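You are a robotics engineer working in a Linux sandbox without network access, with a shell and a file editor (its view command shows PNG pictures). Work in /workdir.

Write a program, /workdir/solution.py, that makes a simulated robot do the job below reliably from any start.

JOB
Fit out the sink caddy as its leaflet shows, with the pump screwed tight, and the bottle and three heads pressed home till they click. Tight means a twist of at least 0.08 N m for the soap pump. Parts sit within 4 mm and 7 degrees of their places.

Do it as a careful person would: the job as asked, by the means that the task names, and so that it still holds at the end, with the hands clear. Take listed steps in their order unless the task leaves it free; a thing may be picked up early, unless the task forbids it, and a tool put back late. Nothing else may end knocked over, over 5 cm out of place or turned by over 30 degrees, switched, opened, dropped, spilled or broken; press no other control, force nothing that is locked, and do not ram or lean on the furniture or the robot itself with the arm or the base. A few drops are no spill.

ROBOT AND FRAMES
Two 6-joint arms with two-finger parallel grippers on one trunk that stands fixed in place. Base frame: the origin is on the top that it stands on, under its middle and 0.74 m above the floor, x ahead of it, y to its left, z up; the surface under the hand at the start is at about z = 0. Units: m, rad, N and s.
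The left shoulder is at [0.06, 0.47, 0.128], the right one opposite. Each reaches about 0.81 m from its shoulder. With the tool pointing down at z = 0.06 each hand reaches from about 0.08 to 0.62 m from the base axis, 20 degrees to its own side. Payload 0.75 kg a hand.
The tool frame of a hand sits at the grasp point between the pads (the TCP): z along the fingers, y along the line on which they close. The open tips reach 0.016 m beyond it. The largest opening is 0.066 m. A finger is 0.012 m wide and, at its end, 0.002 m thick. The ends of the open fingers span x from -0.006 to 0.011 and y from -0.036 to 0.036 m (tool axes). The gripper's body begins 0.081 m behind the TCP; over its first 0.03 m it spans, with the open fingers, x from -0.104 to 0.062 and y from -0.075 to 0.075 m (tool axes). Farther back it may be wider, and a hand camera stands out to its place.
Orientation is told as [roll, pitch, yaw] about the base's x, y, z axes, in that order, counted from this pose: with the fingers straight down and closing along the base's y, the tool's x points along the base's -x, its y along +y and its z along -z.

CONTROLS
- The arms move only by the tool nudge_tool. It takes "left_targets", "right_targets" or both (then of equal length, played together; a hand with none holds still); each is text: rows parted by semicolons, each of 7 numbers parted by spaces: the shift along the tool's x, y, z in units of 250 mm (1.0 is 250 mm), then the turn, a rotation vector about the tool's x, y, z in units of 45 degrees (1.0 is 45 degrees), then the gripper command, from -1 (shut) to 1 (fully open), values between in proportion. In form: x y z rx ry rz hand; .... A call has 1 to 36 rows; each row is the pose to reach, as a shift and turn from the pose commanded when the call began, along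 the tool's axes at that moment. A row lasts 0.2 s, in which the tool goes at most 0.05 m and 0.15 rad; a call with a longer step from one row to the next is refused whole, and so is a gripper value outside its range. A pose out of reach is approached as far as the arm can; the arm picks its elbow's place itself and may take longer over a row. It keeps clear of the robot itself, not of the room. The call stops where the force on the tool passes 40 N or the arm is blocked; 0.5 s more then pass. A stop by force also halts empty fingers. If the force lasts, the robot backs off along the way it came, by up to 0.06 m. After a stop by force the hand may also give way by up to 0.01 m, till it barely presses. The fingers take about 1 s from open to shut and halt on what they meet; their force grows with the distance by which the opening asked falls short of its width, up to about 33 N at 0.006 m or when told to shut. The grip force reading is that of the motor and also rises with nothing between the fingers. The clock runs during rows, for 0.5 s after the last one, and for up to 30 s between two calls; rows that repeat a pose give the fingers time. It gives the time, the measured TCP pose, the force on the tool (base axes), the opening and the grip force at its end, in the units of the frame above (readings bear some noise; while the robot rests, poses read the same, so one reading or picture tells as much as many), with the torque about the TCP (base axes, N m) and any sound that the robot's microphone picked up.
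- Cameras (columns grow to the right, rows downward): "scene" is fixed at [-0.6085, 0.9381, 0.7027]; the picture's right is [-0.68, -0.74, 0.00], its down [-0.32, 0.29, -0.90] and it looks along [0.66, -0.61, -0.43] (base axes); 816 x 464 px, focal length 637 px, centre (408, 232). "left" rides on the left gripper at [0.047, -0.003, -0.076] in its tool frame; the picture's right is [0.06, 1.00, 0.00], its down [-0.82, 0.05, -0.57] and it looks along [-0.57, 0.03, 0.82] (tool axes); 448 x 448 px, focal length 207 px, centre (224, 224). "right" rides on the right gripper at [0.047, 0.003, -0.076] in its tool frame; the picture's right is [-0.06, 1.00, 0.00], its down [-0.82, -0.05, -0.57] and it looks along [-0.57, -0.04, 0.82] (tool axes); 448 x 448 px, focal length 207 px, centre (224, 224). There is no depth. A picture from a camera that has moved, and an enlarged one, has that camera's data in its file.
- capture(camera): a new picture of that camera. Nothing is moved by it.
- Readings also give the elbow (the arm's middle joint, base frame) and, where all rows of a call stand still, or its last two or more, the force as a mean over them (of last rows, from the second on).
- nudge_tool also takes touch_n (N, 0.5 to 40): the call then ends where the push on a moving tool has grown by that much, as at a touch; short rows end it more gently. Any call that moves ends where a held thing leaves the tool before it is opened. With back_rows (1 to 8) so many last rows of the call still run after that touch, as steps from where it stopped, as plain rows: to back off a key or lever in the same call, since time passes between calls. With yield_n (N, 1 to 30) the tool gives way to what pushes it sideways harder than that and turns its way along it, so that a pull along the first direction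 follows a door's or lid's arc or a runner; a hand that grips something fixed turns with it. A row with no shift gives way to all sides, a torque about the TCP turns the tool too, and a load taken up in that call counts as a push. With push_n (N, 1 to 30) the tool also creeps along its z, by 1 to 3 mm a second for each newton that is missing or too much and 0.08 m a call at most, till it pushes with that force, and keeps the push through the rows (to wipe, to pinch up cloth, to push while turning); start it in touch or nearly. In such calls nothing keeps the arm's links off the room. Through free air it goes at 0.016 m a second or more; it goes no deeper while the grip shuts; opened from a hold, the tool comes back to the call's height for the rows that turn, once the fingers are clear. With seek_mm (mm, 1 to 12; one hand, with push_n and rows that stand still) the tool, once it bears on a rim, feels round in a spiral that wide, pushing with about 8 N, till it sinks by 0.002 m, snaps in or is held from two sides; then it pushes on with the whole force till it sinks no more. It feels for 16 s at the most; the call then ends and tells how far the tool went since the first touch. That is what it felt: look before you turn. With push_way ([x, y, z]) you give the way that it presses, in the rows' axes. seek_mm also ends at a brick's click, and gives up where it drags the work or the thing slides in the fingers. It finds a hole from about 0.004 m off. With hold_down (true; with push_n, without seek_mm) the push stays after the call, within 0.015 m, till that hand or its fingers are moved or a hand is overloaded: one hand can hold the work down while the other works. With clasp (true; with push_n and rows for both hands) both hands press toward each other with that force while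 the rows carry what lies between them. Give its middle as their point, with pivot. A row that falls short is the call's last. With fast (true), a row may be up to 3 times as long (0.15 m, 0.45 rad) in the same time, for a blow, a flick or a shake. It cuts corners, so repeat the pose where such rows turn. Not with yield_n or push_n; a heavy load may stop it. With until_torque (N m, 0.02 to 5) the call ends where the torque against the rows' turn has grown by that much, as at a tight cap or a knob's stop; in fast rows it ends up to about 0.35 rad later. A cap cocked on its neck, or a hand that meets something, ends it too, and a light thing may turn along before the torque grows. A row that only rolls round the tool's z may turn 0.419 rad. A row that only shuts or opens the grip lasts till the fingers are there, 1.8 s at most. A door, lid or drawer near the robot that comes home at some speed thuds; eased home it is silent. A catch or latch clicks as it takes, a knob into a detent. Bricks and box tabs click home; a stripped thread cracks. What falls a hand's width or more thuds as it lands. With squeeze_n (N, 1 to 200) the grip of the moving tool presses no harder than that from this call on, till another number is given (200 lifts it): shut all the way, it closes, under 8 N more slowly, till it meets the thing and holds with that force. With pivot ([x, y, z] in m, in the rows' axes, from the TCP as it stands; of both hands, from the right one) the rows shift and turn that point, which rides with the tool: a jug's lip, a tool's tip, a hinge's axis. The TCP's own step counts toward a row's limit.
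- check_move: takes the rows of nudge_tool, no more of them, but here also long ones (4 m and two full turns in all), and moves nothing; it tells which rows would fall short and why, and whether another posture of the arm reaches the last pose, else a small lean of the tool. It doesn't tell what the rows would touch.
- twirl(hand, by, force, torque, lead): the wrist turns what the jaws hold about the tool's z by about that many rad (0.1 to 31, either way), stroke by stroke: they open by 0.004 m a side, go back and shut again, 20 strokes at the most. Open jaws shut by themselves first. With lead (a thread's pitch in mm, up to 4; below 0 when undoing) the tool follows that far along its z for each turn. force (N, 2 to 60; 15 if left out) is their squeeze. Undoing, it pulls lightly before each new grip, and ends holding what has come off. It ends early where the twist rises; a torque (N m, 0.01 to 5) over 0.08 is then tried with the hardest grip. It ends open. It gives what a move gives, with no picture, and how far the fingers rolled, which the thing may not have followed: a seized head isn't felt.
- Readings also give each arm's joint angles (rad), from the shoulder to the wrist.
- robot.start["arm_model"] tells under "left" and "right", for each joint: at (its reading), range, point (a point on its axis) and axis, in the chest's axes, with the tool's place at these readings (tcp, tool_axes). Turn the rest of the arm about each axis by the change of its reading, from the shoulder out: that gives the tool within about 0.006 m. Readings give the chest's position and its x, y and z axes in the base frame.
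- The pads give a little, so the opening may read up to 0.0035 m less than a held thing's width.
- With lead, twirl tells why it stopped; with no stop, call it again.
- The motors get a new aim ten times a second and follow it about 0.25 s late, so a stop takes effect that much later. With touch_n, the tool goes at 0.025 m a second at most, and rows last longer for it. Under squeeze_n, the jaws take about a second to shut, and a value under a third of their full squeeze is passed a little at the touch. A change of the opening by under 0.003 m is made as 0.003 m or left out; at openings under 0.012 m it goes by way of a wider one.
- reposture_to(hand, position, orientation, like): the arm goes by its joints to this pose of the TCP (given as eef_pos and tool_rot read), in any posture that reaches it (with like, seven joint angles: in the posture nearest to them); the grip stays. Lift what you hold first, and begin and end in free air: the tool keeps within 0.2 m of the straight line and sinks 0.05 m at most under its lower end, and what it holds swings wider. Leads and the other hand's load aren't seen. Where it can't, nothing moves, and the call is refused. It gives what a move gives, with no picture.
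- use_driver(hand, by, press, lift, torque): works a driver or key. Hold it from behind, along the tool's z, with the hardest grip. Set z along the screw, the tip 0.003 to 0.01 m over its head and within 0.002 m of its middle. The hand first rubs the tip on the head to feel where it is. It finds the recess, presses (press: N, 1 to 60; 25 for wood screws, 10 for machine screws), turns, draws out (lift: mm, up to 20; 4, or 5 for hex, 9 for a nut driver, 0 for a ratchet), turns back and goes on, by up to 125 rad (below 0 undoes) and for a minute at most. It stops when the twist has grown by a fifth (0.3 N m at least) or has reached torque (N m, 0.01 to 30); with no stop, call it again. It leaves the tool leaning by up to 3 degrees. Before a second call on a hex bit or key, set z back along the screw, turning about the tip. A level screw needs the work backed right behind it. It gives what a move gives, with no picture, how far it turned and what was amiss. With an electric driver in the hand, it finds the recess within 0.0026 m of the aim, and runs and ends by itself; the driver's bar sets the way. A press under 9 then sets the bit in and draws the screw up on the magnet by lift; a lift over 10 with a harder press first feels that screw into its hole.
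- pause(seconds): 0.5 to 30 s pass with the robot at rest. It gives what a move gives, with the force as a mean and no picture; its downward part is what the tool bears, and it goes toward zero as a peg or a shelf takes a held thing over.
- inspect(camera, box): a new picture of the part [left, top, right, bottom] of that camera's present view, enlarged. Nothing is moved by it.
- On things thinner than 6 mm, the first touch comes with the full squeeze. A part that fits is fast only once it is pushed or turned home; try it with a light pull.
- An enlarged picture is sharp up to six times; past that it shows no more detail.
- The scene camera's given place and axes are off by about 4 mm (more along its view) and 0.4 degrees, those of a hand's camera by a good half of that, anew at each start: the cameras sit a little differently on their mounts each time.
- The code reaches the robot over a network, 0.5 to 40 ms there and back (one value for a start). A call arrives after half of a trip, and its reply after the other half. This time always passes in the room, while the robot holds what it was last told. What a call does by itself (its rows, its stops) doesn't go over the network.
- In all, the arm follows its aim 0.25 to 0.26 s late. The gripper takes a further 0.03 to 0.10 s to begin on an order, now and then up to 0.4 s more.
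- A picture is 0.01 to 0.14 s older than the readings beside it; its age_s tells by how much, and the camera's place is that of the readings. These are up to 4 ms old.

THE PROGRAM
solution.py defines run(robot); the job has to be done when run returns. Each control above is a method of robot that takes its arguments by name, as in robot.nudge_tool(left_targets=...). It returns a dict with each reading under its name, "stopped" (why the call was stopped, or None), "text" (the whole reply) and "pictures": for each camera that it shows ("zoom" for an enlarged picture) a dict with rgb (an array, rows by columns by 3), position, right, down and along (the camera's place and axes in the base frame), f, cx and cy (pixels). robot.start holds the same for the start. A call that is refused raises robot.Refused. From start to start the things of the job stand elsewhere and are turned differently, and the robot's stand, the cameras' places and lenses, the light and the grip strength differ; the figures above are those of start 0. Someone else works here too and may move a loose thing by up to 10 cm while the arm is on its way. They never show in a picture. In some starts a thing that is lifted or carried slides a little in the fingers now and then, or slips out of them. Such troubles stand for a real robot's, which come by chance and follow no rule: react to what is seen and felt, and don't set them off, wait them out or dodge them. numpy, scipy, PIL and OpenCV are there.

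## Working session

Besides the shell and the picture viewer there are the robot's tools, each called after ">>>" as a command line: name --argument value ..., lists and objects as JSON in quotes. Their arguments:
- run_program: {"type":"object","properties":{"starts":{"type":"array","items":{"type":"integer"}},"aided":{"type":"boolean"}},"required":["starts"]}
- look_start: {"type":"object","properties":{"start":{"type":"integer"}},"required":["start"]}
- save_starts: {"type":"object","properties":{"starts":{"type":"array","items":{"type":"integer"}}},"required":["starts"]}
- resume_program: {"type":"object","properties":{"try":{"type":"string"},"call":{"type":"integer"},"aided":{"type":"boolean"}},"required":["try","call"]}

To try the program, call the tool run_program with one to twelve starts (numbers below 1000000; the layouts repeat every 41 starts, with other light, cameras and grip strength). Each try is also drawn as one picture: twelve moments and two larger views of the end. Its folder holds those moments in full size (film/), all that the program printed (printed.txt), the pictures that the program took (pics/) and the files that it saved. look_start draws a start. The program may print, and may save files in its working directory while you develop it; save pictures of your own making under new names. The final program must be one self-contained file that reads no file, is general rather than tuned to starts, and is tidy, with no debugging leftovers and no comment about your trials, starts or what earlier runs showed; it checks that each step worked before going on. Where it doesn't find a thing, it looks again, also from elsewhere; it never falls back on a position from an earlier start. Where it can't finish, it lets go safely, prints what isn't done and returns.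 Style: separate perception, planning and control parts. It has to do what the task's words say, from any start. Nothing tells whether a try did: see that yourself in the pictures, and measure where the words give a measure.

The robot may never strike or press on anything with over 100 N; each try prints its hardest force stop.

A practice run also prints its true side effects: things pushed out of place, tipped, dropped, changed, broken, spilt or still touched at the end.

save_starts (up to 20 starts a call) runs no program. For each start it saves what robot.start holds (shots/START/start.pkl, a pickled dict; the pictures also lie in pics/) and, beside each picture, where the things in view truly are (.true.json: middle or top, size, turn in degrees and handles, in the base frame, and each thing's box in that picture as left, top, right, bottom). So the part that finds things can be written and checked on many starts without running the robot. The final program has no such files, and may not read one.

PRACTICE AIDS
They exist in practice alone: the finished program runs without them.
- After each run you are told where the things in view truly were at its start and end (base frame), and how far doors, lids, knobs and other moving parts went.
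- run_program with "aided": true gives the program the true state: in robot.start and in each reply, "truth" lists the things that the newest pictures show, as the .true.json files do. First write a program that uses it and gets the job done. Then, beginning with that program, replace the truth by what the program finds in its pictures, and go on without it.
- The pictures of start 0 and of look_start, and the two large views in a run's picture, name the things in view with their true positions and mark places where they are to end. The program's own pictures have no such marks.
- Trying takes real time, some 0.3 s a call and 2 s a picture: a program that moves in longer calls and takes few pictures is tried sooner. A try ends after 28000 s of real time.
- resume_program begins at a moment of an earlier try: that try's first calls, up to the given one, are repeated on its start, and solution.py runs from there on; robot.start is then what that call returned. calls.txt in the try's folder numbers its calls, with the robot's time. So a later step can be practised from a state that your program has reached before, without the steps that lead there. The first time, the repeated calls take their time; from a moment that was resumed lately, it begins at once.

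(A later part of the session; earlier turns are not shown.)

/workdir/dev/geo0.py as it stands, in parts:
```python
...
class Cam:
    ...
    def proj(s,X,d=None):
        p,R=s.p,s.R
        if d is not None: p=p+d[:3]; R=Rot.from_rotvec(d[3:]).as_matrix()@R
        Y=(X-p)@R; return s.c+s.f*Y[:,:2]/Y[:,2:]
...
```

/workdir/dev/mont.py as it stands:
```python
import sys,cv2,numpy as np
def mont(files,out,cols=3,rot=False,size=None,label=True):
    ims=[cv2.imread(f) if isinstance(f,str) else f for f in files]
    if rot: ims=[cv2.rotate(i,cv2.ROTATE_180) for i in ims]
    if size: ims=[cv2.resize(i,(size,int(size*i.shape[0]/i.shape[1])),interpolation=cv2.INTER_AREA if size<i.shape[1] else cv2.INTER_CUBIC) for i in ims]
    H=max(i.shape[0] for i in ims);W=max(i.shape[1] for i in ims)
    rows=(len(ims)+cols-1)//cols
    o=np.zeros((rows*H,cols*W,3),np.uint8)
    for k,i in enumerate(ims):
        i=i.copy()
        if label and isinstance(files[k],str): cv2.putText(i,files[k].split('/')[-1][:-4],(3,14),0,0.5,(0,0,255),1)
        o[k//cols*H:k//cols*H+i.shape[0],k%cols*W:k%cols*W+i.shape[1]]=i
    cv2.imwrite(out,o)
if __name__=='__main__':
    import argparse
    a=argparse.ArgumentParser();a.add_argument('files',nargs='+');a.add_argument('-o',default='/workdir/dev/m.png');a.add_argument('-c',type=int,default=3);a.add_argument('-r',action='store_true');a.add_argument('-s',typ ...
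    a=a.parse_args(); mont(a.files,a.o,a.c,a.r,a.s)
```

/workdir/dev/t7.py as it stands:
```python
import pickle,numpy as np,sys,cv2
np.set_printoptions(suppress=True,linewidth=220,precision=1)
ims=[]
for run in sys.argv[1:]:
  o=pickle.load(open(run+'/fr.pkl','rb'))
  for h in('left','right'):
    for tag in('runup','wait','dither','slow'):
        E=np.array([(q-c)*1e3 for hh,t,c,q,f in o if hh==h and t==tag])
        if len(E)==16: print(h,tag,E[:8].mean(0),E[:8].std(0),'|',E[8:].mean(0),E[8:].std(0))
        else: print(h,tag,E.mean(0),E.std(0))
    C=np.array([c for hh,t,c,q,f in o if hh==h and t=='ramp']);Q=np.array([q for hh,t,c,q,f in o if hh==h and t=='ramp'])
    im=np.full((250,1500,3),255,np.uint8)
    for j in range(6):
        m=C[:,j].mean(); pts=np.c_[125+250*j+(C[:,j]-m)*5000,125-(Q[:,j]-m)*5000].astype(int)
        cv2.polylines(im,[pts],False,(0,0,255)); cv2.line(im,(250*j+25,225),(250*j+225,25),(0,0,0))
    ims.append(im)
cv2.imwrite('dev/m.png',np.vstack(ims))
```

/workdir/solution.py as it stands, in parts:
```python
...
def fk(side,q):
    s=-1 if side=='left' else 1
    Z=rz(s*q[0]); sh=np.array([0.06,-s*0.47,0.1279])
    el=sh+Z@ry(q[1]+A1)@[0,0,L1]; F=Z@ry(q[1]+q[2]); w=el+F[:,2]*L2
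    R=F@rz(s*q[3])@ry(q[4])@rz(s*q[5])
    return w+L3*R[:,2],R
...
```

>>> run_program --starts '[0,4]'

```text
start 0: the program ran to its end; ended at 301 s after 266 calls; force stops 0; side effects: none; picture: runs/012_start0/film.png
truly, at the start (base frame, m): sink caddy middle [0.373, 0.043, 0.021], turned -85.0 degrees; caddy divider middle [0.391, 0.422, 0.032], turned -98.0 degrees; caddy divider middle [0.385, 0.378, 0.032], turned -98.0 degrees; washing-up pad middle [0.208, 0.243, 0.013], turned -88.0 degrees; washing-up pad middle [0.08, 0.143, 0.013], turned -88.0 degrees; washing-up pad middle [0.239, 0.026, 0.013], turned 166.0 degrees; dish brush handle middle [0.36, -0.154, 0.054], turned -66.0 degrees; cup brush handle middle [0.287, -0.175, 0.064], turned -64.0 degrees; dish soap bottle middle [0.212, 0.497, 0.027], turned 81.0 degrees; soap pump middle [0.276, 0.289, 0.017], turned -80.0 degrees; pump head middle [0.106, 0.269, 0.011], turned 79.0 degrees; dish brush head middle [0.368, -0.226, 0.022], turned -173.0 degrees; cup brush head middle [0.237, -0.346, 0.02], turned -19.0 degrees; caddy leaflet middle [0.559, 0.087, 0.133], turned -88.0 degrees; packing block middle [0.385, 0.378, 0.034], turned -98.0 degrees
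truly, at the end (base frame, m): sink caddy middle [0.373, 0.043, 0.021], turned -85.0 degrees; caddy divider middle [0.391, 0.422, 0.032], turned -98.0 degrees; caddy divider middle [0.385, 0.378, 0.032], turned -98.0 degrees; washing-up pad middle [0.208, 0.243, 0.013], turned -88.0 degrees; washing-up pad middle [0.08, 0.143, 0.013], turned -88.0 degrees; washing-up pad middle [0.239, 0.026, 0.013], turned 166.0 degrees; dish brush handle middle [0.36, -0.154, 0.054], turned -66.0 degrees; cup brush handle middle [0.287, -0.175, 0.064], turned -64.0 degrees; dish soap bottle middle [0.212, 0.497, 0.027], turned 81.0 degrees; soap pump middle [0.276, 0.289, 0.017], turned -80.0 degrees; pump head middle [0.106, 0.269, 0.011], turned 79.0 degrees; dish brush head middle [0.368, -0.226, 0.022], turned -173.0 degrees; cup brush head middle [0.237, -0.346, 0.02], turned -19.0 degrees; caddy leaflet middle [0.559, 0.087, 0.133], turned -88.0 degrees; packing block middle [0.385, 0.378, 0.034], turned -98.0 degrees
t: 0.8
left_eef_pos: [0.3298, 0.1212, 0.2179]
left_tool_rot: [0.009, 0.006, 0.0]
left_wrist_force: [0.2, -0.1, 1.7]
left_wrist_torque: [0.06, 0.09, -0.03]
left_finger_gap: 0.066
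left_finger_force: 0.0
left_joint angles: [0.913, 0.293, 0.0, 1.211, 0.0, 1.646, 0.911]
left_elbow: [0.148, 0.3559, 0.398]
t: 151.7
left_eef_pos: [0.3272, 0.1209, 0.2125]
left_tool_rot: [0.023, 0.019, 0.0]
left_wrist_force: [-1.1, 2.8, -1.1]
left_wrist_torque: [0.05, 0.08, -0.01]
left_finger_gap: 0.066
left_finger_force: 0.1
left_joint angles: [0.916, 0.302, 0.0, 1.218, 0.002, 1.651, 0.915]
left_elbow: [0.149, 0.3541, 0

start 4: the program ran to its end; ended at 296 s after 266 calls; force stops 0; side effects: none; picture: runs/012_start4/film.png
truly, at the start (base frame, m): sink caddy middle [0.244, 0.101, 0.021], turned 90.0 degrees; caddy divider middle [0.462, 0.402, 0.032], turned -87.0 degrees; caddy divider middle [0.465, 0.357, 0.032], turned -87.0 degrees; washing-up pad middle [0.25, 0.399, 0.013], turned 66.0 degrees; washing-up pad middle [0.005, 0.113, 0.013], turned 107.0 degrees; washing-up pad middle [0.127, 0.303, 0.013], turned 36.0 degrees; dish brush handle middle [0.387, -0.2, 0.054], turned -80.0 degrees; cup brush handle middle [0.411, -0.268, 0.064], turned -55.0 degrees; dish soap bottle middle [0.117, 0.059, 0.027], turned 136.0 degrees; soap pump middle [0.378, 0.17, 0.017], turned 42.0 degrees; pump head middle [0.135, -0.168, 0.011], turned 147.0 degrees; cup brush head middle [0.273, -0.09, 0.02], turned -5.0 degrees; packing block middle [0.465, 0.357, 0.034], turned -87.0 degrees; caddy leaflet middle [0.569, 0.025, 0.133], turned -89.0 degrees
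truly, at the end (base frame, m): sink caddy middle [0.244, 0.101, 0.021], turned 90.0 degrees; caddy divider middle [0.462, 0.402, 0.032], turned -87.0 degrees; caddy divider middle [0.465, 0.357, 0.032], turned -87.0 degrees; washing-up pad middle [0.25, 0.399, 0.013], turned 66.0 degrees; washing-up pad middle [0.005, 0.113, 0.013], turned 107.0 degrees; washing-up pad middle [0.127, 0.303, 0.013], turned 36.0 degrees; dish brush handle middle [0.387, -0.2, 0.054], turned -80.0 degrees; cup brush handle middle [0.411, -0.268, 0.064], turned -55.0 degrees; dish soap bottle middle [0.117, 0.059, 0.027], turned 136.0 degrees; soap pump middle [0.378, 0.17, 0.017], turned 42.0 degrees; dish brush head middle [0.003, -0.228, 0.022], turned 25.0 degrees; cup brush head middle [0.273, -0.09, 0.02], turned -5.0 degrees; caddy leaflet middle [0.569, 0.025, 0.133], turned -89.0 degrees; packing block middle [0.465, 0.357, 0.034], turned -87.0 degrees
t: 1.2
left_eef_pos: [0.3278, 0.1233, 0.2128]
left_tool_rot: [0.021, 0.017, -0.004]
left_wrist_force: [-1.7, 3.4, 0.2]
left_wrist_torque: [0.08, 0.04, 0.0]
left_finger_gap: 0.0659
left_finger_force: 0.1
left_joint angles: [0.913, 0.293, 0.0, 1.229, 0.002, 1.646, 0.909]
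left_elbow: [0.148, 0.356, 0.3
t: 150.1
left_eef_pos: [0.3283, 0.1211, 0.2107]
left_tool_rot: [0.025, 0.017, -0.003]
left_wrist_force: [-1.9, 2.7, -1.6]
left_wrist_torque: [0.08, 0.06, 0.01]
left_finger_gap: 0.0659
left_finger_force: 0.1
left_joint angles: [0.916, 0.304, 0.0, 1.222, 0.0, 1.646, 0.911]
left_elbow: [0.149, 0.3538,
```

```bash
cd /workdir; python3 dev/t7.py runs/012_*
```

```text
left runup [ 1.   5.5 17.3  2.6  4.3  3.2] [2.8 1.9 4.9 1.8 4.7 4.6] | [ 0.1 28.   1.5 -4.4 -3.8 -0.8] [1.9 3.6 5.8 1.4 3.5 2.4]
left wait [ 1.   5.7 15.9  1.2  2.4  3. ] [2.8 1.7 5.2 1.5 4.5 4.3] | [-0.1 27.6  1.9 -3.2 -2.5 -0.1] [2.  3.7 5.7 1.7 3.  2.1]
left dither [-1.6 15.5  9.4 -1.2 -1.8 -2.5] [1.4 5.2 6.9 1.6 4.9 3.5]
left slow [ 2.6  5.5 13.3  3.5  8.   1.5] [1.4 3.  4.6 2.6 3.4 1.4]
right runup [-0.4  0.9 15.1  4.1  5.6 -1.6] [4.1 2.1 3.2 1.7 2.  4.7] | [-5.2 20.1  1.4 -3.6 -5.4 -4.9] [2.7 2.7 4.3 2.7 3.7 4.1]
right wait [-1.   1.4 14.1  3.3  4.9 -2.4] [4.2 2.1 3.2 1.7 1.8 4.8] | [-4.8 19.5  2.4 -3.1 -4.5 -4.3] [2.8 2.5 4.  3.1 3.4 4. ]
right dither [-1.1 10.7  6.4 -1.3 -1.7 -1.9] [2.7 4.6 5.  1.4 2.2 2.3]
right slow [ 4.7  2.1 13.7  2.6  6.1  2.1] [1.5 2.6 2.7 2.2 2.3 1.6]
left runup [ 0.7  6.3 14.9  4.2  5.6 -0.3] [1.4 2.1 3.8 1.  2.1 1.6] | [-2.2 31.2  0.2 -3.4 -3.3 -4.7] [1.3 1.8 2.  1.1 1.5 2.4]
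left wait [ 0.6  6.7 14.2  3.2  4.2 -0.8] [1.  2.2 3.8 1.6 2.7 1.9] | [-2.3 30.6  1.  -3.  -2.6 -4.7] [1.5 1.8 2.  1.1 1.2 2.5]
left dither [-2.1 15.2 10.3 -0.5 -1.  -1.9] [1.5 3.  5.1 1.5 2.9 2.1]
left slow [ 2.2  5.1 15.5  2.1  5.7 -0.7] [1.7 1.7 2.5 2.6 2.1 2.2]
right runup [ 2.8  2.3 15.9  2.8  2.8  2.8] [2.1 2.9 2.9 2.3 2.4 3.1] | [-2.8 17.5  3.2 -4.3 -3.9 -2.8] [2.  1.4 2.  1.3 3.  2.4]
right wait [ 2.4  3.5 14.5  2.3  2.1  1.9] [1.7 3.1 3.1 1.6 2.6 2.7] | [-2.3 17.1  3.6 -3.9 -2.6 -2.4] [2.2 0.9 1.5 1.3 2.9 2.4]
right dither [-1.6  9.1  8.4 -1.7 -0.5 -2.9] [1.  2.  2.6 1.5 1.8 1.3]
right slow [ 2.   2.1 15.3  3.7  4.1  0.3] [1.3 1.4 2.1 1.2 1.9 2.5]
```

View /workdir/dev/m.png

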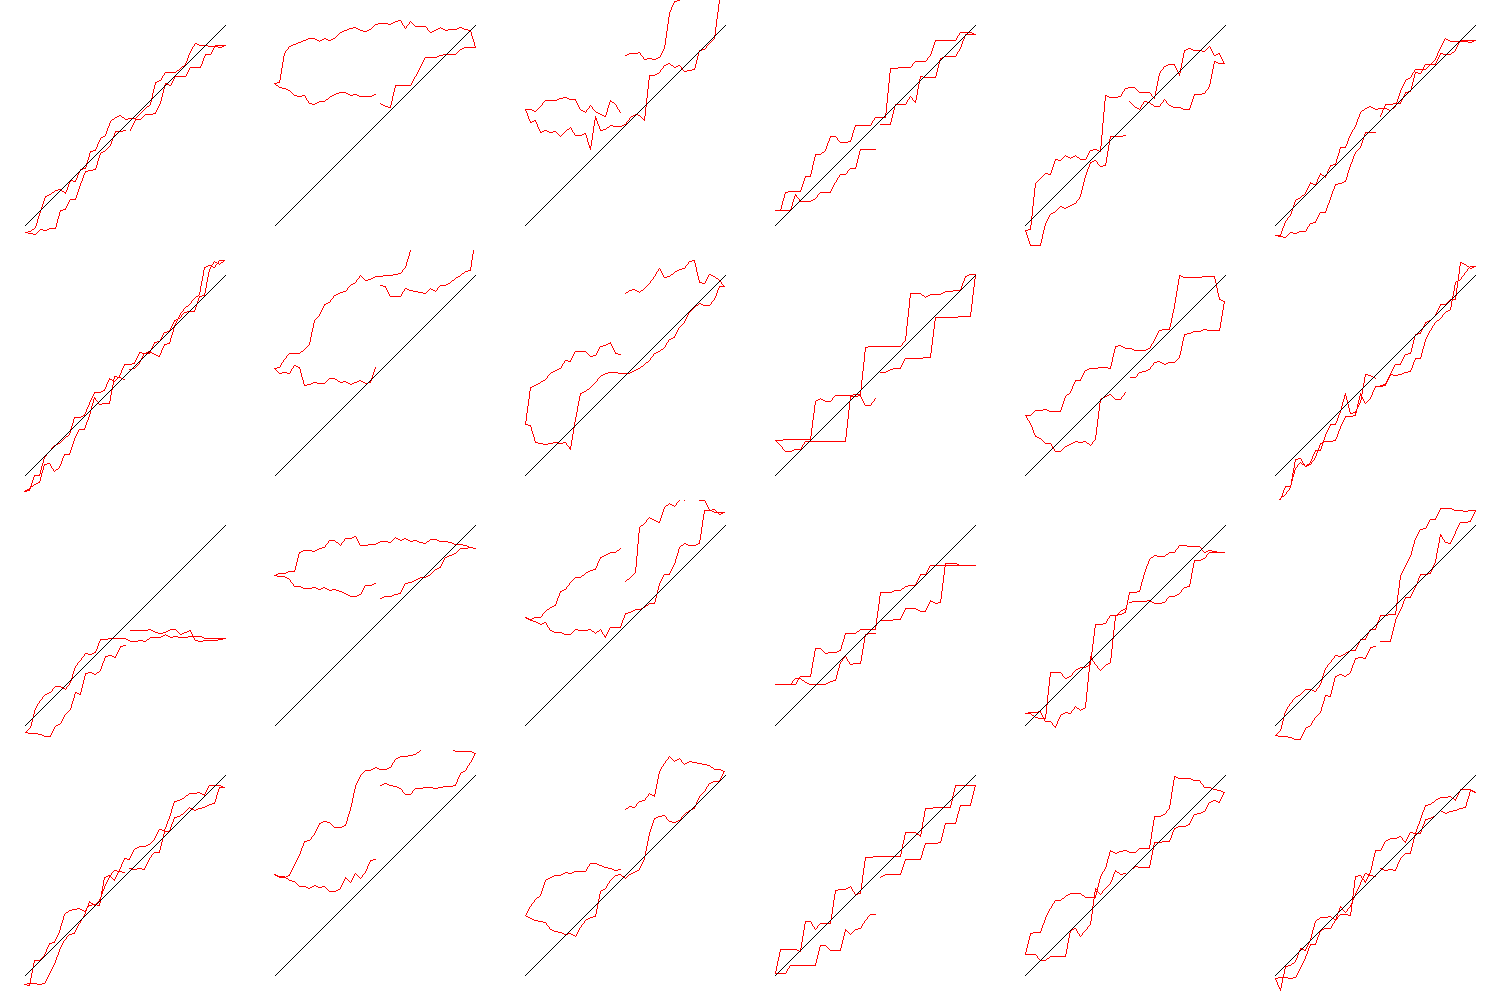

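```bash
cd /workdir
cat > dev/t8.py <<'E'
import sys; sys.path.insert(0,'dev')
from geo0 import *
from mont import mont
ims=[]
for s in (0,1,5,7,16,26):
    c=Cam(f'shots/{s}/pics/000_scene.png'); im=c.img.copy()
    for x in np.arange(-.1,.81,.1):
        uv=c.proj(np.array([[x,-.7,0],[x,.7,0]])).astype(int); cv2.line(im,tuple(uv[0]),tuple(uv[1]),(0,0,255) if abs(x)<.01 else (255,255,0),1)
    for y in np.arange(-.7,.71,.1):
        uv=c.proj(np.array([[-.1,y,0],[.8,y,0]])).astype(int); cv2.line(im,tuple(uv[0]),tuple(uv[1]),(0,0,255) if abs(y)<.01 else (255,255,0),1)
    ims.append(im)
mont(ims,'dev/m.png',2)
E
python3 dev/t8.py
```

```text
(no output)
```

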